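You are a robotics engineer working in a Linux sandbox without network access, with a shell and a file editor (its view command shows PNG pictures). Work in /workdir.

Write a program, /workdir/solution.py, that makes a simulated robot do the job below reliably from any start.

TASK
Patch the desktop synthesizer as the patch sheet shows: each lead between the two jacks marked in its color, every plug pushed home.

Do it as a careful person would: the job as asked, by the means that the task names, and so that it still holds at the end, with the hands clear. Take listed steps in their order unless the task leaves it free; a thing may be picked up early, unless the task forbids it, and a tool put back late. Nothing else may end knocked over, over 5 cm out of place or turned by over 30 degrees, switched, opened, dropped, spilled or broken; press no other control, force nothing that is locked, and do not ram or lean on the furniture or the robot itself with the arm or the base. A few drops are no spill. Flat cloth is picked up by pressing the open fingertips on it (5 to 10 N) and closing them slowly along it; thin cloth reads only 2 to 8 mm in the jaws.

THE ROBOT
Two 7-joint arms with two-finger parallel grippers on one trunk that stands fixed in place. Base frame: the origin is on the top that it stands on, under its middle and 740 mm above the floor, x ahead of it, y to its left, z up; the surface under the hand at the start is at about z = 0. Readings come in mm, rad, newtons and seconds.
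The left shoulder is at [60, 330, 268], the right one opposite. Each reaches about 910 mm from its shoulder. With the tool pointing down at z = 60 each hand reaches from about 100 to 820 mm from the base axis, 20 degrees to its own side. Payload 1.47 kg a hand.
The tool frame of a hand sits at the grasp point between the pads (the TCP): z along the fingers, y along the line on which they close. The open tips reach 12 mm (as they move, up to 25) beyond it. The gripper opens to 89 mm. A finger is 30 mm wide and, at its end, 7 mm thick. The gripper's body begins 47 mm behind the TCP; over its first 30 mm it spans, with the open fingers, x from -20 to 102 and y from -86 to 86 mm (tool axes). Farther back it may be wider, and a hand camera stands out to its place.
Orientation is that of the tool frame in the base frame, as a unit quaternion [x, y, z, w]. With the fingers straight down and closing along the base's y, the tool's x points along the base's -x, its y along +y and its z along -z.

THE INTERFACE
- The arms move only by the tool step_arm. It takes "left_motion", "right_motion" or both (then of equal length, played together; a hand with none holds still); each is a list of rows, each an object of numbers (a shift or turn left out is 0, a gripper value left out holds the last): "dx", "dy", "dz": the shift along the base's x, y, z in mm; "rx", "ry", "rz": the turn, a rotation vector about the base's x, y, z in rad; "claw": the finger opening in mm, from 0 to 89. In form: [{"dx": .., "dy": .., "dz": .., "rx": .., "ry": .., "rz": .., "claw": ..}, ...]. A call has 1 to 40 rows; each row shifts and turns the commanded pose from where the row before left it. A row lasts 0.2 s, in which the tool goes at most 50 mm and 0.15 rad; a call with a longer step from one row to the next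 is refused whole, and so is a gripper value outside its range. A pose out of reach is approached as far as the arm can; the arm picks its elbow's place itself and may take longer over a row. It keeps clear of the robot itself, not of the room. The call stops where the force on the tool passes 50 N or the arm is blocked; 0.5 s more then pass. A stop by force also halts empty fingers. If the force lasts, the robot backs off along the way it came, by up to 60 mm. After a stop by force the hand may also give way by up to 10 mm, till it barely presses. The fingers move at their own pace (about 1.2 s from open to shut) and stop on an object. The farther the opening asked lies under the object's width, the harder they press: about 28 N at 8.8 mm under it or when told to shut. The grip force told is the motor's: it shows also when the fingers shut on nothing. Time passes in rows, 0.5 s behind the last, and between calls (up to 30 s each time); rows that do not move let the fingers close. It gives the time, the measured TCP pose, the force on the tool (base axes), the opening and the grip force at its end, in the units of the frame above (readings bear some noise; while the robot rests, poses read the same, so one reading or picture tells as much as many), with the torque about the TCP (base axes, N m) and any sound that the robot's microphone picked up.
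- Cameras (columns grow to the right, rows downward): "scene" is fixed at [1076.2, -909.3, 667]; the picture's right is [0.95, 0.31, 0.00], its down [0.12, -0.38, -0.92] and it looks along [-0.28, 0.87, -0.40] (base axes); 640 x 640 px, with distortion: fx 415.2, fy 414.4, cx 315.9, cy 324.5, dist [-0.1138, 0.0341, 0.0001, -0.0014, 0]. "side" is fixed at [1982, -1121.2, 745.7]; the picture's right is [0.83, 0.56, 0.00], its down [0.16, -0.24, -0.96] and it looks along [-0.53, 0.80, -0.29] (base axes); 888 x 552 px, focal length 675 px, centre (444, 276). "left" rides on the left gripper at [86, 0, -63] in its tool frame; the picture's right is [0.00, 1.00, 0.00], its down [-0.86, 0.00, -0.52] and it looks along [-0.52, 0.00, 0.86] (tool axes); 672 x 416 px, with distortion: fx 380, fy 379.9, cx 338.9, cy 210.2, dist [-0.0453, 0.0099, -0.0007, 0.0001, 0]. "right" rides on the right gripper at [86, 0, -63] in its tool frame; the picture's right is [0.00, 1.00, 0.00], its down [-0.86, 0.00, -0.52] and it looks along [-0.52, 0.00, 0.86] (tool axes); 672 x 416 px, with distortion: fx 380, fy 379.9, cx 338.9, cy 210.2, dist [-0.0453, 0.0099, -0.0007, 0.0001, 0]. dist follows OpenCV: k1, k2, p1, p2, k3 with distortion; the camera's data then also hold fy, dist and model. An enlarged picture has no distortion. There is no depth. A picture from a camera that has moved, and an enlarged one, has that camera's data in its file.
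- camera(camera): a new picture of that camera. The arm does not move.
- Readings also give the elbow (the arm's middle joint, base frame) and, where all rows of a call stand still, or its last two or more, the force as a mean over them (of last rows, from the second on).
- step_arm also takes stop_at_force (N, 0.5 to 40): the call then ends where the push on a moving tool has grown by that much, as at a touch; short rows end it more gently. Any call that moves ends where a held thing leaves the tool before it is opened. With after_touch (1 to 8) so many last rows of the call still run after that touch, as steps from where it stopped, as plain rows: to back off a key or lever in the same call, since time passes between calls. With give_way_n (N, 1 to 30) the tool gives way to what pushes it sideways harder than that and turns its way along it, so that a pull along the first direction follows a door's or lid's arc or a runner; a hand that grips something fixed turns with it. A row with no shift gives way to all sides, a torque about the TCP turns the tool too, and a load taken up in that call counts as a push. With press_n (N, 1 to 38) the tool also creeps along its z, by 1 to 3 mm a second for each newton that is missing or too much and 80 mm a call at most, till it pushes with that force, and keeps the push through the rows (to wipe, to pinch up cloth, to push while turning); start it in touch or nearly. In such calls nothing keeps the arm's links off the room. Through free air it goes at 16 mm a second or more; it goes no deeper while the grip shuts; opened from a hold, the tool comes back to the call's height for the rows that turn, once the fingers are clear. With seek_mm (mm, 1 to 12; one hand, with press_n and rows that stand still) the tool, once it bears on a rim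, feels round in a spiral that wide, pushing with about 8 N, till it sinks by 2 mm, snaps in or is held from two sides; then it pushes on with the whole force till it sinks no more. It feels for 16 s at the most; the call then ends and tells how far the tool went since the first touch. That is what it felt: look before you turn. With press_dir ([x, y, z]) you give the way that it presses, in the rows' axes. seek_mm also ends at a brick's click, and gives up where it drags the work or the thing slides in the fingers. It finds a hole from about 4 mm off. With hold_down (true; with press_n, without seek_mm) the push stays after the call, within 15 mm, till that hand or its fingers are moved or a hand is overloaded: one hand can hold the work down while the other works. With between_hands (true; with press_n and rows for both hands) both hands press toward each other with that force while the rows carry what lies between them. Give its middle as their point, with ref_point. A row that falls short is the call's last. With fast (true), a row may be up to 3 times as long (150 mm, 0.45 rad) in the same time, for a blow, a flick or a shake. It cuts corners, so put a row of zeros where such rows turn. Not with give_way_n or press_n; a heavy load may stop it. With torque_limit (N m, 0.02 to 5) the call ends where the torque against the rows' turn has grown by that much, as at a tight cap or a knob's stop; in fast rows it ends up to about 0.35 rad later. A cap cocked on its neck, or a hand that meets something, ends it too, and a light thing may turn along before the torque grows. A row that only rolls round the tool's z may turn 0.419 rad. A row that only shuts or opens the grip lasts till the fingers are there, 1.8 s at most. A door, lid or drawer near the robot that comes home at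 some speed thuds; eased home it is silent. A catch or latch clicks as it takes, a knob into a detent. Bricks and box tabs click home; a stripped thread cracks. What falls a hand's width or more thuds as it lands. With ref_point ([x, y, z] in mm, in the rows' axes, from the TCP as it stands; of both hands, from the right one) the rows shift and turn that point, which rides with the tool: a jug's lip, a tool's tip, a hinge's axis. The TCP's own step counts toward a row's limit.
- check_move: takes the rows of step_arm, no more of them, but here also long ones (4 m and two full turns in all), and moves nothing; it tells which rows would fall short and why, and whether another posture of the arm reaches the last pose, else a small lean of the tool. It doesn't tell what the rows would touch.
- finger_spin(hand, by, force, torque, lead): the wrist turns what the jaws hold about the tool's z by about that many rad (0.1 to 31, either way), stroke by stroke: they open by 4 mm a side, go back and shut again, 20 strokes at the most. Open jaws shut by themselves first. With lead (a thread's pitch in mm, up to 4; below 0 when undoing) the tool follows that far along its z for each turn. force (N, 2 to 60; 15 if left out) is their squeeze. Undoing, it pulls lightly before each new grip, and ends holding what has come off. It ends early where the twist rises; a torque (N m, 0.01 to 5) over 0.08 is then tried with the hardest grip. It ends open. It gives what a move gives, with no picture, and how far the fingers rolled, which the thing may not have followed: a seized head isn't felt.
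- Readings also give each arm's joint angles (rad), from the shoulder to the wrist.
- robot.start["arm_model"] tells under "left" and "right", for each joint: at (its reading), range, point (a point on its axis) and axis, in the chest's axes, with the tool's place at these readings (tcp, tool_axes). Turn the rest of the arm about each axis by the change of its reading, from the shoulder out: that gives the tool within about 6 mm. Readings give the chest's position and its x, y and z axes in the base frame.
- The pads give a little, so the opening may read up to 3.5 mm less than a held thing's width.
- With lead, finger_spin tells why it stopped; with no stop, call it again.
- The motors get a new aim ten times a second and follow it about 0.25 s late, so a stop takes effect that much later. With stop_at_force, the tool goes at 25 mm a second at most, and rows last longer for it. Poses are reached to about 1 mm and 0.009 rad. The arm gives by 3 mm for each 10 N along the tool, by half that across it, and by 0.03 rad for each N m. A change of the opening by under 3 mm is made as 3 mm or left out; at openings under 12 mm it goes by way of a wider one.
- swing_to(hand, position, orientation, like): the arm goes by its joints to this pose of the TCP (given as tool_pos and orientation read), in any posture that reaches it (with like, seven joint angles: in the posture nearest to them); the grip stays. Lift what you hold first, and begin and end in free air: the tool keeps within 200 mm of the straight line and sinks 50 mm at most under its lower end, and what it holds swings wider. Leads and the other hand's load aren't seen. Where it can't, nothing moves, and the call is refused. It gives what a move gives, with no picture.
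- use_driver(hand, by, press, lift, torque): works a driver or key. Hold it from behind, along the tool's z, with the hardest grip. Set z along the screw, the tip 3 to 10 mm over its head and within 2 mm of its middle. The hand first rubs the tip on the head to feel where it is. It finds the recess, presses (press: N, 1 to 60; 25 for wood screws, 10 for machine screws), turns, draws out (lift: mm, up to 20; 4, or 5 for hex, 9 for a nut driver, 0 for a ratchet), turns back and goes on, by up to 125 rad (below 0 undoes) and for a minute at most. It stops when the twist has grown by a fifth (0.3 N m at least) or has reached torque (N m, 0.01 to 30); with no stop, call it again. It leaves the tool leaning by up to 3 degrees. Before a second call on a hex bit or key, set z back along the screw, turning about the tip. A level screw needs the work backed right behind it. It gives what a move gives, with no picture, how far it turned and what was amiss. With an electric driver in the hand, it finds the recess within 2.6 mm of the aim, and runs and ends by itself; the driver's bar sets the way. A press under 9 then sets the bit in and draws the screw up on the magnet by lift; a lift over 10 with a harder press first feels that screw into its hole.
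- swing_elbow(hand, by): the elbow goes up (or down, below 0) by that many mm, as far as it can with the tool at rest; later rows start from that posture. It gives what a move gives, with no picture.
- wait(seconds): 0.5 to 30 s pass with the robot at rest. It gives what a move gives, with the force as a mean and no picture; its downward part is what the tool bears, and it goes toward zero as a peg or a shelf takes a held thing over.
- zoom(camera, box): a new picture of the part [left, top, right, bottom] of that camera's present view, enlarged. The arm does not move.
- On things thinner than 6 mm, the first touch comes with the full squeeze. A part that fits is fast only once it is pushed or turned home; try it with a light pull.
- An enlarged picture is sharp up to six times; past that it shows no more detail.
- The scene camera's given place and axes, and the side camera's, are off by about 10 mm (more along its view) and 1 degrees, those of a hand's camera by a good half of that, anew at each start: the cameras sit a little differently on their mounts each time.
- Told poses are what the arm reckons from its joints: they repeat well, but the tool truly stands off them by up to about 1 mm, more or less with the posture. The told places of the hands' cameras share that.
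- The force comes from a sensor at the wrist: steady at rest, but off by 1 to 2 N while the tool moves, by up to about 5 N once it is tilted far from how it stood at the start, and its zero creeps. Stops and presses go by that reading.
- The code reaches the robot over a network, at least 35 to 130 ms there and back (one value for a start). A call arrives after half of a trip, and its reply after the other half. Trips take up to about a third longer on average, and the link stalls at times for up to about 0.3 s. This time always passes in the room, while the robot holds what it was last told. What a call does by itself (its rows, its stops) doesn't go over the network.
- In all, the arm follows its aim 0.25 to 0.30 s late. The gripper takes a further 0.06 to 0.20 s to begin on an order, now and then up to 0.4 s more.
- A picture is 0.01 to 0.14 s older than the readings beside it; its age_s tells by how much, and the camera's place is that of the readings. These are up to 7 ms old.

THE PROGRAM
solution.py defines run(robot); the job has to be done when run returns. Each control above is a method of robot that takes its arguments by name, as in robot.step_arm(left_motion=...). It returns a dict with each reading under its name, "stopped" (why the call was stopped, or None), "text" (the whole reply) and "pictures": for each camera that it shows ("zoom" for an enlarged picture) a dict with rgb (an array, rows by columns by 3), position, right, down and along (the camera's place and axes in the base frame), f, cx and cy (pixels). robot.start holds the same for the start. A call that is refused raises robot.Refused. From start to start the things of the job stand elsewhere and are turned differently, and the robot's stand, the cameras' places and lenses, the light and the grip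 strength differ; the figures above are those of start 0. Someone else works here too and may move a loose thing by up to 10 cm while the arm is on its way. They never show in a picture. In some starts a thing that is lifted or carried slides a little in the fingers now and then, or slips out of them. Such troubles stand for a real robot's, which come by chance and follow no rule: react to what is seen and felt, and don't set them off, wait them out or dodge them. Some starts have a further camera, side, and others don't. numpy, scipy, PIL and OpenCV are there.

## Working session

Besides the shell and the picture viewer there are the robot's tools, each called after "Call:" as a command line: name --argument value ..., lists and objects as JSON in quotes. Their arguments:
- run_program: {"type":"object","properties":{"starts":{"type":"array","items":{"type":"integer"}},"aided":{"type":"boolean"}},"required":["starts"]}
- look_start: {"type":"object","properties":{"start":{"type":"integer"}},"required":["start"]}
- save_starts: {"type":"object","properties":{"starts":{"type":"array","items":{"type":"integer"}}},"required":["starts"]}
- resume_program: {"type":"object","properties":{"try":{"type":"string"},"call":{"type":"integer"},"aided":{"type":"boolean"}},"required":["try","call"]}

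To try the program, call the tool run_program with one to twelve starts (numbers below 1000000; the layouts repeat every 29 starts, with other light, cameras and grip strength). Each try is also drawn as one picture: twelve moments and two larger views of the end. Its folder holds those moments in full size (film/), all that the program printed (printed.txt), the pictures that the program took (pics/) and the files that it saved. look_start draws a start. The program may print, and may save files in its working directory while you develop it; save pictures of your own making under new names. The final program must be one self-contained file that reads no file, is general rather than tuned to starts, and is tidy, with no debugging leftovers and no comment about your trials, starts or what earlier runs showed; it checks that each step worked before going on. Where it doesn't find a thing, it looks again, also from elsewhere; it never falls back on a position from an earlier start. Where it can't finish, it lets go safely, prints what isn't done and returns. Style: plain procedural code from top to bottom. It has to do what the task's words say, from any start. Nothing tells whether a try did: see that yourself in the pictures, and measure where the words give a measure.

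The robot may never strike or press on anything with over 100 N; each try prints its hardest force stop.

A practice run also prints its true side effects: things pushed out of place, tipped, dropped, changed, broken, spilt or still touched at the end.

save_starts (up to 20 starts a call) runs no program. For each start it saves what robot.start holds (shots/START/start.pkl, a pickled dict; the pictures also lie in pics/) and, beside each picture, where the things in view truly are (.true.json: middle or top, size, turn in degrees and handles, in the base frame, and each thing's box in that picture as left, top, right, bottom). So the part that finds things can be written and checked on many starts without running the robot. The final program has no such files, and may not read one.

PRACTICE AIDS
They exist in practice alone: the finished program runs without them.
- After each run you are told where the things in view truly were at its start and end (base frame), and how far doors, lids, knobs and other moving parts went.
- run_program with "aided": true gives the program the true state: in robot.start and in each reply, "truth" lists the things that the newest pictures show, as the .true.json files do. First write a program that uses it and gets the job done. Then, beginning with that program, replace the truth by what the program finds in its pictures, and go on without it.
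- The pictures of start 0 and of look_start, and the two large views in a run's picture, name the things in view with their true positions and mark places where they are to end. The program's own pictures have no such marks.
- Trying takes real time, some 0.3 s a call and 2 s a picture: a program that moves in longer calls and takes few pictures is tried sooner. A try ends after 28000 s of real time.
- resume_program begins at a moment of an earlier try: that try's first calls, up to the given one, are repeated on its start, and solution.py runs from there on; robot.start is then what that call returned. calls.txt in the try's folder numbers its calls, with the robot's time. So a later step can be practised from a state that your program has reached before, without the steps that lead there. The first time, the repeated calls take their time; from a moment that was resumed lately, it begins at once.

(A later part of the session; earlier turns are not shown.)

```bash
cd /workdir && cat src/a_head.py src/b_arm.py src/c_move.py
```

```text
"""Patch the desktop synthesizer as its patch sheet shows.

Lengths are in mm.  The synthesizer's frame has u along the modules and v toward its back.
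"""
from collections import namedtuple
from itertools import combinations, product
from types import SimpleNamespace

import cv2
import numpy as np
from scipy.optimize import least_squares, linear_sum_assignment
from scipy.spatial.transform import Rotation

HANDS = ("left", "right")
UP = np.array([0.0, 0.0, 1.0])

# The synthesizer: eight modules side by side, with their jacks as (name, u, v).
MODULES = [("CLOCK", "HALF", None, "OUT"), ("STEPS", "CLOCK", "GATE", "PITCH"),
           ("VOICE", "PITCH", "PULSE", "RAMP"), ("SHAPER", "GATE", None, "OUT"),
           ("FILTER", "IN", "SWEEP", "OUT"), ("AMP", "IN", "LEVEL", "OUT"),
           ("WOBBLE", "RATE", None, "OUT"), ("DELAY", "IN", None, "OUT")]
MODULE_RGB = np.array([(215, 210, 205), (30, 30, 32), (205, 170, 100), (215, 210, 205),
                       (135, 30, 30), (30, 30, 32), (30, 110, 120), (160, 180, 200)], float)
JACK_SLOTS = [(module, row) for module in range(8) for row in range(3) if MODULES[module][row + 1]]
JACK_NAMES = [MODULES[module][0] + " " + MODULES[module][row + 1] for module, row in JACK_SLOTS]
JACKS = np.array([(-200 + 54 * module + 22 * (row == 1), 8 - 32 * row, 0) for module, row in JACK_SLOTS], float)
SYNTH_HALF = np.array([225.0, 80.0])
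PANEL_HEIGHT = 50.0
KNOB_V, KNOB_RADIUS, KNOB_HEIGHT = 41.0, 7.5, 12.0  # two on each module, 13 mm from its middle

# The sheet on its easel, and where on its face the panel is drawn.
SHEET_HALF_WIDTH, SHEET_DEPTH, SHEET_HEIGHT = 210.0, 156.0, 265.0
SHEET_LEAN = np.radians(60)
DRAWING_SCALE, DRAWING_MIDDLE = 0.921, 211.0

# The colours of dots and leads, as shares of the paper's white.
COLOURS = dict(red=(0.75, 0.13, 0.07), orange=(0.95, 0.49, 0.06), yellow=(0.98, 0.87, 0.07),
               green=(0.18, 0.70, 0.24), blue=(0.14, 0.38, 0.90), purple=(0.48, 0.20, 0.72),
               pink=(0.95, 0.49, 0.72), white=(1.0, 1.0, 1.0))
UNMARKED = (0.13, 0.12, 0.10)
BACKGROUNDS = [(0.79, 0.67, 0.50), (0.79, 0.62, 0.38), (0.18, 0.18, 0.19), (0.1, 0.1, 0.1)]  # wood, its shade, felt, black

# A lead: a cable between two plugs.  A plug's point is where it is gripped, its axis points to its tip.
CABLE_LENGTH, TRACE_STEP, LEAST_HEIGHT = 250.0, 8.0, 6.0
BARREL_RADIUS, PIN_RADIUS, PIN_LENGTH, POINT_TO_TIP, POINT_TO_CABLE = 5.5, 1.75, 14.0, 27.0, 22.0
LEAD_LENGTH = CABLE_LENGTH + 2 * POINT_TO_CABLE
LOOSE_END_REACH, LOOSE_END_DIP = 215.0, np.radians(17)  # how the other plug lies when one is seated
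HANGS_BEHIND, HANGS_BELOW = 65.0, 285.0  # where its tip hangs from the fingertips
BOARD_HEIGHT, BOARD_LENGTH, BOARD_MARGINS = 8.5, 370.0, (38.0, 13.0)  # beyond a plug's point, and beside it

# Points of the tool, and a held plug's tilt from the fingers' way: as picked (each with a cost), and once it stands.
FINGERTIPS, PINCH, PINCH_TO_TIP = np.array([0.0, 0.0, 25.0]), np.array([-11.0, 0.0, 22.0]), 32.0
GRIP_TILTS, UPRIGHT_TILT = ((np.radians(55), 0.0), (np.radians(66), 1.0)), np.radians(20)
ROLLS = (0.0, 0.3, -0.3, 0.6, -0.6)  # of a grip round the plug
JACK_YAWS = np.radians(np.arange(0, 360, 20))
HOPELESS = 8.0

# An arm as capsules (link, from, to, radius), for the right arm upright, from its shoulder.
ARM_CAPSULES = [
    (0, (0, 0, -268), (0, 0, -240), 62), (0, (0, 0, -215), (0, 0, -110), 52), (1, (0, 0, -75), (0, 0, -35), 50),
    (1, (0, -18, 0), (0, 70, 0), 52), (2, (0, 72, 35), (0, 72, 100), 54), (2, (0, 35, 107), (0, -10, 115), 52),
    (3, (0, 0, 155), (0, 0, 200), 48), (3, (17, 0, 231), (35, 0, 262), 48), (3, (52, 25, 293), (52, -70, 293), 48),
    (4, (33, -78, 318), (-25, -78, 395), 46), (4, (-25, -39, 402), (-25, 0, 410), 46),
    (5, (-25, 0, 445), (-25, 0, 510), 45), (5, (-25, -35, 540), (-25, -70, 590), 38),
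    (6, (-25, -65, 635), (-25, 35, 635), 42), (6, (-63, 0, 635), (-101, 0, 615), 42),
    (6, (-101, 0, 650), (-101, 0, 730), 44)]
# A nearly shut gripper with its camera, as spheres (x, y, z, radius) in the tool frame.
FINGER_SPHERES = [(x, y, z, 7.5) for x in (-7.5, 7.5) for y in (-11, 11) for z in (16, 3, -10)]
FINGER_SPHERES += [(x, y, 23.2, 1.5) for x in (-13.5, 13.5) for y in (-15, 15)]
GRIPPER_SPHERES = [(0, -18, -28, 17), (0, 18, -28, 17), (0, -22, -64, 26), (0, 22, -64, 26), (0, -18, -95, 32),
                   (0, 18, -95, 32), (0, 0, -130, 44), (-44, 0, -98, 26), (89, 0, -79, 22), (60, 0, -102, 13)]
MAST_SPHERES = [(0, 0, 30, 48)] + [(-105 * k / 22, 0, 35 * k, 26) for k in range(2, 22)] + [(-105, 0, 770, 65)]
FOOT_RADIUS, FOOT_ROOM = 63.0, 150.0  # an arm's foot, and how far the jacks should be from its middle
LINK_MARGIN, GRIPPER_MARGIN, LIMIT_MARGIN = 14.0, 4.0, 0.07
SELF_MARGIN, FINGER_SWEEP = 16.0, 10.0  # the robot keeps about this far from itself, and farther beside its fingers
CLUTTER_HEIGHT = 98.0
ARCH_HEIGHT, HOVER_HEIGHT = 190.0, 215.0
PARKED = np.array([0.8, -0.1, -1.7, 1.7, 0.1, 1.44, 0.0])  # high up and out to the arm's own side

SEARCH_PLACES = [(-300, -70), (300, -70), (0, -170), (0, 0), (-300, -280), (300, -280), (-450, 60), (450, 60)]  # u, v
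ESCAPES = [(-30, 0), (-30, 0), (0, 35), (0, -70), (80, 35), (0, 40), (-40, -80), (-40, 40), (0, 0)]  # ahead, aside
PLAIN, FAINT = 0.65, 0.3  # how well a seated plug shows
OPENING, FINGER_HALF_WIDTH = 19.0, 15.0
FIRM_WIDTH = 10.75  # a narrower grip has only the barrel's upper side
LEAST_ON_PLUG, LEAST_ON_CABLE = 9.0, 1.0  # a narrower grip has lost it

Station = namedtuple("Station", "place yaw lean roll", defaults=[0.0, 0.0])  # the fingertips and the tool's angles
S = SimpleNamespace()  # what the program knows so far


class Setback(Exception):
    """A step did not work."""


# ---------------------------------------------------------------- geometry

def unit(v):
    return v / (np.linalg.norm(v, axis=-1, keepdims=True) + 1e-12)


def turn(vector):
    return Rotation.from_rotvec(vector).as_matrix()


def heading(yaw):
    return np.stack([np.cos(yaw), np.sin(yaw), np.zeros_like(yaw, float)], -1)


def yaw_of(v):
    return np.arctan2(v[..., 1], v[..., 0])


def wrap(angle):
    return (angle + np.pi) % (2 * np.pi) - np.pi


def frame(origin, yaw):
    return SimpleNamespace(origin=np.array(origin, float), yaw=yaw, axes=turn(UP * yaw))


def to_base(f, points):
    return np.asarray(points, float) @ f.axes.T + f.origin


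def to_frame(f, points):
    return (np.asarray(points, float) - f.origin) @ f.axes


def tool_axes(yaw, lean, roll=0.0):
    """Fingers down, camera toward yaw; a positive lean points the fingers toward the camera's side."""
    return Rotation.from_euler("ZXY", [yaw, roll, -lean]).as_matrix() * [1, -1, -1]


def between(start, end, step=20.0, step_angle=0.08):
    """Poses (position, axes) in even steps from start (left out) to end."""
    shift = end[0] - start[0]
    spin = Rotation.from_matrix(end[1] @ start[1].T).as_rotvec()
    n = int(max(1, np.ceil(np.linalg.norm(shift) / step), np.ceil(np.linalg.norm(spin) / step_angle)))
    return [(start[0] + shift * k / n, turn(spin * k / n) @ start[1]) for k in range(1, n + 1)]


def shifted(pose, shift):
    return pose[0] + shift, pose[1]


# ---------------------------------------------------------------- arm model

def make_arm(start, hand):
    """The arm's joint axes and its covering spheres, for all joints at zero."""
    model = start["arm_model"][hand]
    chest_axes, chest = np.array(start["chest axes"], float), np.array(start["chest position"], float)
    arm = SimpleNamespace(hand=hand, limits=np.array(model["range"]),
                          points=np.array(model["point"]) @ chest_axes + chest,
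                          axes=unit(np.array(model["axis"]) @ chest_axes))
    turns, shifts = link_frames(arm, -np.array(model["at"]))
    turns, shifts = turns[0], shifts[0]
    arm.points = np.einsum("kij,kj->ki", turns[:7], arm.points) + shifts[:7]
    arm.axes = np.einsum("kij,kj->ki", turns[:7], arm.axes)
    arm.tcp = turns[7] @ (np.array(model["tcp"]) @ chest_axes + chest) + shifts[7]
    arm.tool = Rotation.from_matrix(turns[7] @ (np.array(model["tool_axes"]) @ chest_axes).T).as_matrix()
    mirror = np.array([1, 1 if hand == "right" else -1, 1])
    spheres = []
    for link, a, b, radius in ARM_CAPSULES:
        count = int(np.ceil(np.linalg.norm(np.subtract(b, a)) / 40)) + 1
        margin = LINK_MARGIN if link > 2 else GRIPPER_MARGIN
        spheres += [(link, *(arm.points[0] + mirror * p), radius, margin, 0) for p in np.linspace(a, b, count)]
    for group, margin in ((GRIPPER_SPHERES, GRIPPER_MARGIN), (FINGER_SPHERES, 0)):
        spheres += [(7, *(arm.tcp + arm.tool @ s[:3]), s[3], margin, FINGER_SWEEP * (s[1] != 0)) for s in group]
    spheres = np.array(spheres)
    arm.link, arm.centres = spheres[:, 0].astype(int), spheres[:, 1:4]
    arm.radius = spheres[:, 4]
    arm.padded, arm.shy = arm.radius + spheres[:, 5], arm.radius + spheres[:, 6] + SELF_MARGIN
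    arm.moving = (arm.link > 1) | (np.linalg.norm((arm.centres - arm.points[0])[:, :2], axis=1) > 30)
    return arm


def link_frames(arm, q):
    """Turns and shifts of the base and the seven links, for each row of joint angles."""
    q = np.atleast_2d(q)
    cross = np.cross(np.eye(3), arm.axes[:, None])
    joint = (np.eye(3) + np.sin(q)[..., None, None] * cross + (1 - np.cos(q))[..., None, None] * (cross @ cross))
    turns, shifts = np.empty((len(q), 8, 3, 3)), np.zeros((len(q), 8, 3))
    turns[:, 0] = np.eye(3)
    for k in range(7):
        turns[:, k + 1] = turns[:, k] @ joint[:, k]
        shifts[:, k + 1] = shifts[:, k] + (turns[:, k] - turns[:, k + 1]) @ arm.points[k]
    return turns, shifts


def tool_pose(arm, q):
    turns, shifts = link_frames(arm, q)
    return turns[0, 7] @ arm.tcp + shifts[0, 7], turns[0, 7] @ arm.tool


def solve_joints(arm, q, pose, rounds):
    """Least joint motion from each row of q to the pose; also tells which rows got there."""
    q = np.array(np.atleast_2d(q), float)
    for left in range(rounds, -1, -1):
        turns, shifts = link_frames(arm, q)
        tcp = turns[:, 7] @ arm.tcp + shifts[:, 7]
        spin = Rotation.from_matrix(pose[1] @ (turns[:, 7] @ arm.tool).transpose(0, 2, 1)).as_rotvec()
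        error = np.c_[(pose[0] - tcp) / 300, spin]
        if left == 0 or np.abs(error).max() < 1e-3:
            return q, np.abs(error).max(1) < 4e-3
        axes = np.einsum("nkij,kj->nki", turns[:, :7], arm.axes)
        points = np.einsum("nkij,kj->nki", turns[:, :7], arm.points) + shifts[:, :7]
        jacobian = np.concatenate([np.cross(axes, tcp[:, None] - points) / 300, axes], 2)
        gram = jacobian.transpose(0, 2, 1) @ jacobian + 1e-4 * np.eye(6)
        step = (jacobian @ np.linalg.solve(gram, error[..., None]))[..., 0]
        step *= np.minimum(1, 0.35 / (np.abs(step).max(1, keepdims=True) + 1e-9))
        q = np.clip(q + step, arm.limits[:, 0], arm.limits[:, 1])


def sphere_centres(arm, q):
    turns, shifts = link_frames(arm, q)
    return np.einsum("nkij,kj->nki", turns[:, arm.link], arm.centres) + shifts[:, arm.link]


def pair_distances(a, b):
    squares = (a ** 2).sum(-1)[..., :, None] + (b ** 2).sum(-1)[..., None, :] - 2 * a @ np.swapaxes(b, -1, -2)
    return np.sqrt(np.maximum(squares, 0))


def box_distance(points, low, high):
    outside = np.maximum(np.array(low) - points, points - np.array(high))
    return np.linalg.norm(np.maximum(outside, 0), axis=-1) + np.minimum(outside.max(-1), 0)


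def sheet_distance(points):
    p = to_frame(S.sheet, points)
    face = p[..., 2] * np.cos(SHEET_LEAN) - p[..., 1] * np.sin(SHEET_LEAN)
    return np.maximum(face, box_distance(p, (-SHEET_HALF_WIDTH, -4, -50),
                                         (SHEET_HALF_WIDTH, SHEET_DEPTH, SHEET_HEIGHT))) - 6


def room_at(points):
    """Distance from points to the nearest thing that stands on the table."""
    posts = np.array(MAST_SPHERES, float)
    room = (pair_distances(points, posts[:, :3]) - posts[:, 3]).min(-1)
    if S.synth is not None:
        p = to_frame(S.synth, points)
        room = np.minimum(room, box_distance(p, (*-SYNTH_HALF, -99), (*SYNTH_HALF, 0)))
        from_middle = np.abs(p[..., 0] + 189 - 54 * np.clip((p[..., 0] + 216) // 54, 0, 7))
        from_knob = np.hypot(from_middle - 13, p[..., 1] - KNOB_V) - KNOB_RADIUS
        room = np.minimum(room, np.maximum(from_knob, p[..., 2] - KNOB_HEIGHT) - 1)
        for jack in S.seated:
            room = np.minimum(room, box_distance(p, JACKS[jack], JACKS[jack] + 32 * UP) - 6.5)
    return room if S.sheet is None else np.minimum(room, sheet_distance(points))


def clearance(arm, q, other=None, floor=0.0):
    """Room left round the arm in each posture, with the other arm as it stands or in the posture given."""
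    centres = sphere_centres(arm, q)[:, arm.moving]
    link, radius = arm.link[arm.moving], arm.radius[arm.moving]
    lowest = np.select([link == 7, link > 2], [floor, max(floor, CLUTTER_HEIGHT)], 0)
    room = np.minimum(centres[..., 2] - lowest, room_at(centres)) - arm.padded[arm.moving]
    other_arm = S.arms[other_hand(arm.hand)]
    others = sphere_centres(other_arm, joints(other_arm.hand) if other is None else other)[0]
    apart = (pair_distances(centres, others) - other_arm.radius - 4).min(-1)
    far = link >= 5
    column = pair_distances(centres[:, far], arm.centres[~arm.moving]) - arm.radius[~arm.moving]
    apart[:, far] = np.minimum(apart[:, far], column.min(-1))
    for outer, inner in ((far, link <= 2), (link == 7, (link == 3) | (link == 4))):
        own = pair_distances(centres[:, outer], centres[:, inner]) - radius[inner]
        apart[:, outer] = np.minimum(apart[:, outer], own.min(-1))
    return np.minimum(room, apart - arm.shy[arm.moving]).min(1)


def limit_margin(arm, q):
    return np.minimum(q - arm.limits[:, 0], arm.limits[:, 1] - q).min(-1)


def first_guesses(arm, positions, count):
    """Postures to start solving from: count different ones for each run of positions."""
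    seeds = np.random.default_rng(0).uniform([-1.3, -0.6, -1.3, 0.9, -0.8, 0.5, 0], [1.3, 1.0, 1.3, 2.7, 0.8, 2.0, 0], (count, 7))
    seeds[:, 6] = np.linspace(-2.6, 2.6, count)
    seeds = np.tile(seeds, (len(positions) // count, 1))
    seeds[:, 0] += yaw_of(positions - arm.points[0]) * np.sign(arm.axes[0, 2])
    return seeds


def postures(arm, pose, other=None, floor=0.0, count=48):
    """Clear, elbow-up postures that reach the pose, the roomiest first."""
    q, reached = solve_joints(arm, first_guesses(arm, np.tile(pose[0], (count, 1)), count), pose, 30)
    q = q[reached & (limit_margin(arm, q) > 0.12) & (q[:, 5] > 0.2)]
    if len(q):
        q = q[clearance(arm, q, other, floor) > 0]
    return q[np.argsort(awkwardness(arm, q))] if len(q) else q


def awkwardness(arm, q):
    """Grows as the elbow hangs, the shoulder turns to the front, or a joint nears a limit or a singular pose."""
    turns, shifts = link_frames(arm, q)
    elbow = turns[:, 3] @ arm.points[3] + shifts[:, 3]
    return (np.interp(limit_margin(arm, q), (0, 0.15, 0.7), (4, 1.1, 0)) + (560 - elbow[:, 2]) / 300
            + np.maximum(0, 0.6 - np.abs(q[:, 5])) * 2 + 0.1 * q[:, 4] ** 2 + 0.03 * q[:, 2] ** 2
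            + np.maximum(0, 0.3 - q[:, 0]) * 0.5)


# ---------------------------------------------------------------- moving

def other_hand(hand):
    return HANDS[hand == "left"]


def joints(hand):
    return np.array(S.reading[hand + "_joint angles"], float)


def pose_now(hand):
    return (np.array(S.reading[hand + "_tool_pos"], float),
            Rotation.from_quat(S.reading[hand + "_orientation"]).as_matrix())


def force_now(hand):
    return np.array(S.reading[hand + "_wrist_force"], float)


def ask(name, **arguments):
    """Call the robot, and keep in mind what it has heard."""
    reply = getattr(S.robot, name)(**arguments)
    S.heard |= {sound for sound in ("snap", "pop") if sound in reply["text"].partition("heard")[2]}
    return reply


def command(name, **arguments):
    S.reading = ask(name, **arguments)
    return S.reading


def step_rows(hand, rows, **options):
    """Play rows; tells why they were stopped, or None."""
    for first in range(0, len(rows), 40):
        if command("step_arm", **{hand + "_motion": rows[first:first + 40]}, **options)["stopped"]:
            return S.reading["stopped"]
    return None


def set_grip(hand, opening):
    step_rows(hand, [{"claw": float(opening)}])


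def rows_along(path):
    return [dict(zip(("dx", "dy", "dz", "rx", "ry", "rz"),
                     np.r_[b[0] - a[0], Rotation.from_matrix(b[1] @ a[1].T).as_rotvec()].tolist()))
            for a, b in zip(path, path[1:])]


def glide(hand, poses, step=25.0, **options):
    """Move the tool along straight lines through the poses; tells why it was stopped, or None."""
    path = [pose_now(hand)]
    for pose in poses:
        path += between(path[-1], pose, step, min(0.12, step / 150))
    return step_rows(hand, rows_along(path), **options)


def falls_short(hand, way, ends):
    """Whether the robot itself finds that the hand would not follow the poses of the way and then those of its ends."""
    rows = rows_along([pose_now(hand), *way[::len(way) // 36 + 1], *ends])
    try:
        told = ask("check_move", **{hand + "_motion": rows})["text"]
    except S.robot.Refused:
        return False
    note_if("fall short" in told, "check", len(rows), told[-150:])
    return "fall short" in told


def find_route(arm, start, goal, floor, seed):
    """Joint postures from start to goal with clear straight moves between them (two random trees)."""
    ends = clearance(arm, [start, goal], floor=floor)
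    least = min(0.0, ends.min() - 3)

    def clear(a, b):
        count = int(np.abs(b - a).max() / 0.04) + 2
        return clearance(arm, np.linspace(a, b, count), floor=floor).min() >= least

    if clear(start, goal):
        return [goal]
    random = np.random.default_rng(seed)
    low = np.maximum(np.minimum(start, goal) - 1.0, arm.limits[:, 0] + 0.1)
    high = np.minimum(np.maximum(start, goal) + 1.0, arm.limits[:, 1] - 0.1)
    trees = [[[start]], [[goal]]]
    for attempt in range(500):
        grown, met = trees[attempt % 2], trees[1 - attempt % 2]
        aim = random.uniform(low, high)
        branch = min(grown, key=lambda b: np.linalg.norm(b[-1] - aim))
        node = branch[-1] + (aim - branch[-1]) * min(1, 0.7 / np.linalg.norm(aim - branch[-1]))
        if not clear(branch[-1], node):
            continue
        grown.append(branch + [node])
        facing = min(met, key=lambda b: np.linalg.norm(b[-1] - node))
        if clear(node, facing[-1]):
            route = (grown[-1] + facing[::-1])[::1 - 2 * (attempt % 2)]
            short, at = [], 0
            while at < len(route) - 1:
                at = next(k for k in range(len(route) - 1, at, -1) if k == at + 1 or clear(route[at], route[k]))
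                short.append(route[at])
            return short
    return None


def swing(hand, goal):
    """One straight move of the joints, in pieces short enough for swing_to."""
    arm, start = S.arms[hand], joints(hand)
    pieces = int(np.ceil((np.abs(goal - start) / [0.35, 0.28, 0.4, 0.35, 0.5, 0.4, 0.7]).max()))
    for q in np.linspace(start, goal, pieces + 1)[1:]:
        if not (swing_piece(hand, q) or swing_piece(hand, (joints(hand) + q) / 2) and swing_piece(hand, q)):
            pose = tool_pose(arm, q)
            if glide(hand, [pose]) or np.linalg.norm(pose_now(hand)[0] - pose[0]) > 20:
                raise Setback("the arm does not go that way")


def swing_piece(hand, q):
    """Tells whether the robot agreed to go to the posture."""
    position, axes = tool_pose(S.arms[hand], q)
    try:
        command("swing_to", hand=hand, position=position.tolist(),
                orientation=Rotation.from_matrix(axes).as_quat().tolist(), like=q.tolist())
    except S.robot.Refused:
        note("refused", (10 * joints(hand)).round(), (10 * q).round())
        return False
    if S.reading["stopped"]:
        raise Setback("a swing was stopped: " + S.reading["stopped"])
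    return True


def travel(hand, goal, floor=None):
    """Take the empty hand through free air to a posture; the robot may choose another that reaches the same pose."""
    for seed in range(3):
        route = find_route(S.arms[hand], joints(hand), goal, floor or S.free_height, seed)
        if route is None:
            continue
        try:
            for q in route:
                swing(hand, q)
            if np.abs(joints(hand) - goal).max() < 0.35:
                return
        except Setback as setback:
            print("Trying another way:", setback)
    if len(between(pose_now(hand), tool_pose(S.arms[hand], goal))) > 1:
        raise Setback("no free way for the %s arm" % hand)


def travel_to_pose(hand, pose, floor=None):
    """Take the empty hand to a pose in a comfortable posture near its present one; tells whether there is one."""
    arm = S.arms[hand]
    options = postures(arm, pose, floor=floor or S.free_height)
    if len(options):
        cost = awkwardness(arm, options) + 0.25 * np.linalg.norm(options - joints(hand), axis=1)
        travel(hand, options[cost.argmin()], floor)
    return len(options) > 0


def park(hand):
    if np.abs(joints(hand) - PARKED).max() > 0.35:
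        travel(hand, PARKED)
```

```bash
cd /workdir && cat src/j_handle.py
```

```text
# ---------------------------------------------------------------- handling a plug

def go_along(hand, way, step=25.0, **options):
    """Move along the stations; anything that stops the hand is a setback."""
    stopped = glide(hand, [station_pose(station) for station in way], step, **options)
    if stopped:
        raise Setback("the hand was stopped: " + stopped)


def nearest_station(hand, way):
    here = station_now(hand)
    return int(np.argmin([np.linalg.norm(s.place - here.place) + 60 * abs(wrap(s.yaw - here.yaw)) for s in way]))


def has_reached(hand, station):
    return np.linalg.norm(station_now(hand).place - station.place) < 8


def feel_along(hand, way):
    """Move slowly along the stations, heeding any pull of a cable; a second stop is a setback."""
    if glide(hand, [station_pose(station) for station in way], 12, stop_at_force=4.5) or not has_reached(hand, way[-1]):
        note_stop("felt", hand, nearest_station(hand, way), len(way))
        check_grip(hand)
        go_along(hand, way[nearest_station(hand, way):], 12, stop_at_force=4.5)


def check_place(hand, station, mark):
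    """The arm may stop short without a word; then the place that is marked is shunned from now on."""
    if not has_reached(hand, station):
        note("short", S.reading["text"][:300])
        S.mishaps.append((hand, mark, HOPELESS, 0.3))
        raise Setback("the arm did not get there")


def can_follow(hand, way):
    return len(follow(hand, present_track(hand), way)[0]) > 0


def settle(hand, pose, tolerance):
    """Correct what is left of the way to a pose close by."""
    for _ in range(4):
        if np.linalg.norm(pose_now(hand)[0] - pose[0]) > tolerance:
            glide(hand, [pose], 4)


def grip_width(hand):
    return S.reading[hand + "_grip_width"]


def check_grip(hand, least=None):
    if not (least or S.least_width) < grip_width(hand) < 2 * BARREL_RADIUS + 2:
        raise Setback("the fingers have no good hold of the plug (%.1f mm)" % grip_width(hand))


def open_fingers(hand):
    """Open them, and wider where a cable is caught in their links."""
    set_grip(hand, OPENING)
    if grip_width(hand) > OPENING + 3:
        set_grip(hand, min(grip_width(hand) + 20, 60))


def pick_up(taking, least):
    """The fingertips go down round the barrel, or till they feel what it lies on; deeper if the hold is poor."""
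    hand, pick, above = taking.hand, taking.pick, lifted(taking.pick, 18)
    go_along(hand, way_through(hand, [station_now(hand), raised(pick, HOVER_HEIGHT), above]), 35)
    command("wait", seconds=0.5)
    settle(hand, station_pose(above), 1.2)
    check_place(hand, above, pick)
    for deeper in (0, 2):
        pose = station_pose(lifted(pick, -deeper))
        touched = glide(hand, [pose], 3, stop_at_force=4)
        if touched:
            note("touched at", (pose_now(hand)[0] - pose[0]))
            glide(hand, [shifted(pose_now(hand), UP)])
        else:
            settle(hand, pose, 0.8)
            check_place(hand, pick, pick)
        set_grip(hand, 0)
        note_held("picked", hand)
        width = grip_width(hand)
        if least < width < 2 * BARREL_RADIUS + 2:
            return
        set_grip(hand, OPENING)
        if touched or width > OPENING:
            break
    S.missed.append(taking.plug.point)
    raise Setback("the fingers got no good hold of the plug (%.1f mm)" % width)


def pull_out(hand, jack):
    """Draw the gripped plug straight out of its jack."""
    stopped = glide(hand, [shifted(pose_now(hand), 22 * UP)], 1.5, stop_at_force=30)
    note_held("pulled %s" % stopped, hand)
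    if "pop" in S.heard or is_holding(hand) and not stopped:
        del S.seated[jack]
        S.heard.discard("pop")
    else:
        set_grip(hand, OPENING)
    check_grip(hand)


def aim(hand, jack):
    """Where the camera sees the jack, or else the panel round it, and a picture that shows the plug."""
    place = to_base(S.synth, JACKS[jack])
    view = close = held_picture(hand, place + 17 * heading(np.arange(8) * np.pi / 4))
    spots = {number: pixel for number, pixel in spot_jacks(view, S.synth, 8).items() if number == jack}
    if not spots:
        view = look(hand)
        spots = fit_synth(view, S.synth, (12, 5))[1]
    if not spots:
        if spot_jacks(view, S.synth, 2.5) or max(plugs_shown([view], S.synth).values(), default=0) > PLAIN:
            note("blind")
            return place, close
        raise Setback("the jack is not where it was")
    offsets = []
    for number, pixel in spots.items():
        camera, sight = ray(view, pixel)
        offsets.append(camera + sight * (place[2] - camera[2]) / sight[2] - to_base(S.synth, JACKS[number]))
    offset = np.median(offsets, 0)
    note("hole offset", offset, len(spots))
    S.synth = frame(S.synth.origin + 0.3 * offset, S.synth.yaw)
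    return place + offset, close


def pinch_now(hand):
    position, axes = pose_now(hand)
    return position + axes @ PINCH


def push_now(hand):
    return force_now(hand) - S.force_zero


def feel_tip(hand, hole, tilt, view):
    """Touch the panel beside the jack and look again: gives where the ball of the plug's tip is in the tool."""
    position, axes = pose_now(hand)
    beside = hole + 5 * axes[:, 1] - axes @ (PINCH + PINCH_TO_TIP * held_axis(tilt))
    glide(hand, [(np.r_[beside[:2], position[2] - 3], axes)], 4, stop_at_force=3)
    if not glide(hand, [shifted(pose_now(hand), (hole[2] + 14 - pinch_now(hand)[2]) * UP)], 1.2, stop_at_force=2.5):
        raise Setback("the pin did not meet the panel")
    views = [view, held_picture(hand)]
    note_view("tip", *views, hole=hole, tilt=tilt)
    note_held("touch %.1f" % (pinch_now(hand) - hole)[2], hand)
    return find_tip(views, hole[2] + PIN_RADIUS, tilt)


def press_along(hand, shifts, force):
    step_rows(hand, [dict(dx=shift[0], dy=shift[1]) for shift in shifts],
              press_n=float(np.clip(force + S.force_zero[2], 1, force + 3)), press_dir=[0, 0, -1])
    check_grip(hand, 7)


def stand_up(hand, hole, yaw, ball, short):
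    """Set the tip down just short of the jack's mouth and, pressing lightly, take the pinch over the jack.
    Tells whether the plug may stand now."""
    axes, ahead = pose_now(hand)[1], heading(yaw)
    reach, caught = (axes @ (ball - PINCH)) @ ahead, False
    glide(hand, [shifted(pose_now(hand), 4 * UP)], 4)
    for height in (3.5, 1.7, 0):
        glide(hand, [(hole - short * np.clip(reach / 15, 0, 1) * ahead + (PIN_RADIUS + height) * UP - axes @ ball, axes)], 3)
    for count in range(12):
        rest = (hole - pinch_now(hand)) @ ahead + (1.5 if caught else 0)
        if count and (rest < 0.5 or not caught and reach - rest > 11):
            break
        steps = int(np.clip(np.ceil(rest), 1, 4))
        aside = caught * axes[:, 1] * np.clip(0.4 * push_now(hand) @ axes[:, 1], -1, 1)
        press_along(hand, [UP * 0] * (2 * (count == 0)) + [ahead * min(rest / steps, 1.0) + aside / steps] * steps, 2.7)
        caught = caught or push_now(hand) @ ahead < -2
        note_held("arc %s" % ((pinch_now(hand) - hole) @ np.c_[ahead, axes[:, 1], UP]), hand)
        if push_now(hand) @ ahead < -13:
            glide(hand, [shifted(pose_now(hand), -10 * ahead)], 4)
            raise Setback("the plug does not turn in the fingers")
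    note("caught", caught, "sunk", np.linalg.norm(ball - PINCH) + PIN_RADIUS - (pinch_now(hand) - hole)[2])
    return caught or reach < 9


def rock_in(hand, yaw, level):
    """Rock the standing plug, pressing lightly, till the pinch has sunk to the level."""
    ways = np.c_[heading(yaw), pose_now(hand)[1][:, 1]]
    for shift in [0.8 * push_now(hand), *(ways @ way for way in ((-4, 0), (4, 3), (4, -3), (-4, -3), (0, 3)))]:
        if pinch_now(hand)[2] > level:
            press_along(hand, np.outer([0.5, 0.5, 0, 0], shift), 5)
            note("  rock", level - pinch_now(hand)[2], push_now(hand))


def held_by_jack(hand):
    """Whether the plug, with the push taken off it, resists a small move to either side."""
    glide(hand, [shifted(pose_now(hand), push_now(hand).clip([-5, -5, 0], 8) * 0.55 + 0.5 * UP)], 3)
    side, pushes = pose_now(hand)[1][:, 1], []
    for way in (1.5, -3, 1.5):
        step_rows(hand, [dict(dx=way * side[0], dy=way * side[1])] * 2)
        pushes.append(push_now(hand) @ side)
    note("sideways", np.array(pushes))
    return pushes[1] - pushes[0] > 4.2


def press(hand, most, lowest):
    """Push down in steps, giving way sideways, till the plug snaps in and a little more; gives the hardest push."""
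    snapped, waited, push, hardest = "snap" in S.heard, 0, push_now(hand), 0
    note("from", pinch_now(hand)[2] - lowest)
    while not (snapped and push[2] > 13) and waited < 4 and pinch_now(hand)[2] > lowest:
        down = np.clip(0.35 * ((17 if snapped else most) - push[2]), 0, 2.2)
        before = pinch_now(hand)[2]
        if step_rows(hand, [dict(dx=0.27 * push[0], dy=0.27 * push[1], dz=-down)]):
            hardest = most
            break
        waited += snapped or down < 1 and before - pinch_now(hand)[2] < 0.3
        snapped, push = "snap" in S.heard, push_now(hand)
        hardest = max(hardest, push[2])
        note("  press", pinch_now(hand)[2] - lowest, push, snapped)
    for _ in range(2):
        push = push_now(hand)
        if np.linalg.norm(push) > 5:
            step_rows(hand, [dict(dx=0.15 * push[0], dy=0.15 * push[1], dz=0.27 * push[2])])
    return hardest


def find_jack(hand, jack, yaw):
    """Get the held plug to stand with its pin in the jack; gives the jack's place."""
    for short in (1, 3.5, 1, 2.5):
        go_along(hand, seating_stations(jack, yaw)[:1], 5, stop_at_force=6)
        check_grip(hand, FIRM_WIDTH - 0.3)
        hole, view = aim(hand, jack)
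        S.force_zero = force_now(hand)
        ball = feel_tip(hand, hole, S.tilt, view)
        S.tilt = np.arctan2(*(ball - PINCH)[[0, 2]])
        if S.tilt > np.radians(75):
            raise Setback("the plug lies too flat in the fingers")
        if stand_up(hand, hole, yaw, ball, short):
            level = hole[2] + np.linalg.norm(ball - PINCH) + PIN_RADIUS - 4.5
            rock_in(hand, yaw, level)
            if held_by_jack(hand):
                return hole
            S.tilt = UPRIGHT_TILT if pinch_now(hand)[2] > level + 2 else S.tilt
        glide(hand, [shifted(pose_now(hand), 14 * UP)], 5, stop_at_force=6)
    raise Setback("the pin did not find the jack")


def push_in(plan):
    """Put the held plug into the jack and press it home, with a new grip if it slides in the fingers.
    One that is blocked, as by a cable under it, is drawn out again.
    Tells whether it snapped in; if not, it sticks there all the same."""
    hand, S.trying = plan.taking.hand, plan.mark
    S.heard.discard("snap")
    hole = find_jack(hand, plan.jack, plan.yaw)
    press(hand, 30, hole[2] + 13)
    most = min(42, 30 + 6 * S.blocked.count(plan.jack))
    for height, force, enough in ((22, most, most - 4), (28, most, most - 4), (22, 42, 0)):
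        if "snap" in S.heard:
            break
        note_held("stuck", hand)
        set_grip(hand, OPENING)
        axes = tool_axes(plan.yaw, -UPRIGHT_TILT)
        glide(hand, [(hole + height * UP - axes @ [0, 0, 19], axes)], 3, stop_at_force=8)
        set_grip(hand, 0)
        check_grip(hand, 4)
        blocked = press(hand, force, hole[2] + 13) >= enough and "snap" not in S.heard
        if blocked and not glide(hand, [shifted(pose_now(hand), 20 * UP)], 4, stop_at_force=7):
            S.blocked.append(plan.jack)
            raise Setback("the plug did not go home")
    return "snap" in S.heard


def let_go(hand):
    """Open the fingers and rise from among the cables; where one holds the hand back, go down a little and aside."""
    open_fingers(hand)
    lowest = station_now(hand).place[2]
    for count, aside in enumerate(ESCAPES):
        here = station_now(hand)
        clear = raised(here, max(HOVER_HEIGHT, here.place[2] + 5))
        if not glide(hand, [station_pose(clear)], 4.5, stop_at_force=max(3, 3 * (count - 4))):
            break
        note_stop("hooked", hand, count)
        here = station_now(hand)
        below = raised(here, max(lowest, here.place[2] - 8))
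        beside = below._replace(place=below.place + turn(UP * here.yaw)[:, :2] @ aside)
        glide(hand, [station_pose(below)], 4)
        glide(hand, [station_pose(beside)], 4, stop_at_force=3)
    if grip_width(hand) > OPENING + 3:
        set_grip(hand, OPENING)


def carry(colour, plan):
    """Take the held plug along the plan's legs, letting a hanging lead come to rest between them."""
    hand, S.way_back, S.trailing = plan.taking.hand, [plan.taking.pick], False
    for count, leg in enumerate(plan.legs):
        S.way_back = S.way_back + leg
        if count:
            note_hang(plan)
            command("wait", seconds=2)
            S.lying[colour], S.trailing = plan.laid, True
        feel_along(hand, leg)
        check_grip(hand)
        check_place(hand, leg[-1], plan.mark)
    note_far(plan)
    if plan.jack is None:
        glide(hand, [shifted(pose_now(hand), -25 * UP)], 5, stop_at_force=4)


def carry_out(colour, plan):
    hand, S.tilt, by_cable = plan.taking.hand, plan.taking.tilt, plan.taking.plug.beyond > 0
    S.least_width = LEAST_ON_CABLE if by_cable else LEAST_ON_PLUG
    S.way_back, S.trailing = [plan.taking.pick] * 2, False
    pick_up(plan.taking, S.least_width if plan.jack is None else FIRM_WIDTH)
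    if plan.laid and plan.jack is not None and seated_jack(colour) is not None:
        pull_out(hand, seated_jack(colour))
    carry(colour, plan)
    if plan.jack is None:
        S.laid_at[colour].append(plan.laid[0].point)
    else:
        S.snapped[plan.jack] = push_in(plan)
        S.seated[plan.jack] = colour
    if plan.laid:
        S.last_place[colour] = plan.laid[0].point
    S.lying[colour] = [] if by_cable else plan.laid
    let_go(hand)
    note_far(plan)


def carry_back(hand):
    """Take the held plug back the way it came, which also undoes what its cable has caught on, and set it down."""
    pick, way = S.way_back[0], S.way_back[1:]
    feel_along(hand, way[nearest_station(hand, way)::-1])
    glide(hand, [station_pose(lifted(pick, 3))], 4, stop_at_force=3)


def lay_aside(hand, colour):
    """Lay the held plug of a trailing lead where it can be picked up well; gives the plugs as they then lie."""
    axis = pose_now(hand)[1] @ held_axis(max(S.tilt, 0.9))
    plug = SimpleNamespace(point=pinch_now(hand) + (PINCH_TO_TIP - POINT_TO_TIP) * axis, axis=axis, beyond=0)
    plan = plan_laying(colour, [SimpleNamespace(hand=hand, plug=plug, pick=station_now(hand), cost=0, tracks=present_track(hand))])
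    if plan is None:
        return []
    carry(colour, plan)
    return plan.laid


def is_holding(hand):
    return LEAST_ON_CABLE < grip_width(hand) < OPENING - 3


def sink(hand):
    """Go down as far as there is room, so that what the fingers hold does not fall."""
    way = way_through(hand, [station_now(hand), raised(station_now(hand), 20)])
    while not can_follow(hand, way):
        way.pop()
    glide(hand, [station_pose(station) for station in way], 8, stop_at_force=3)


def put_down(hand, colour):
    """After a setback: lay down what the fingers may hold, and lift the hand clear."""
    laid = []
    try:
        if is_holding(hand):
            S.least_width = LEAST_ON_CABLE
            if np.linalg.norm(pinch_now(hand) - to_base(S.synth, JACKS), axis=1).min() < 45:
                go_along(hand, [lifted(station_now(hand), 20)], 5, stop_at_force=6)
            laid = lay_aside(hand, colour) if S.trailing else []
            if not laid:
                carry_back(hand)
    except Setback as setback:
        print("While laying it down:", setback)
        if is_holding(hand):
            sink(hand)
    S.lying[colour] = laid
    let_go(hand)
```

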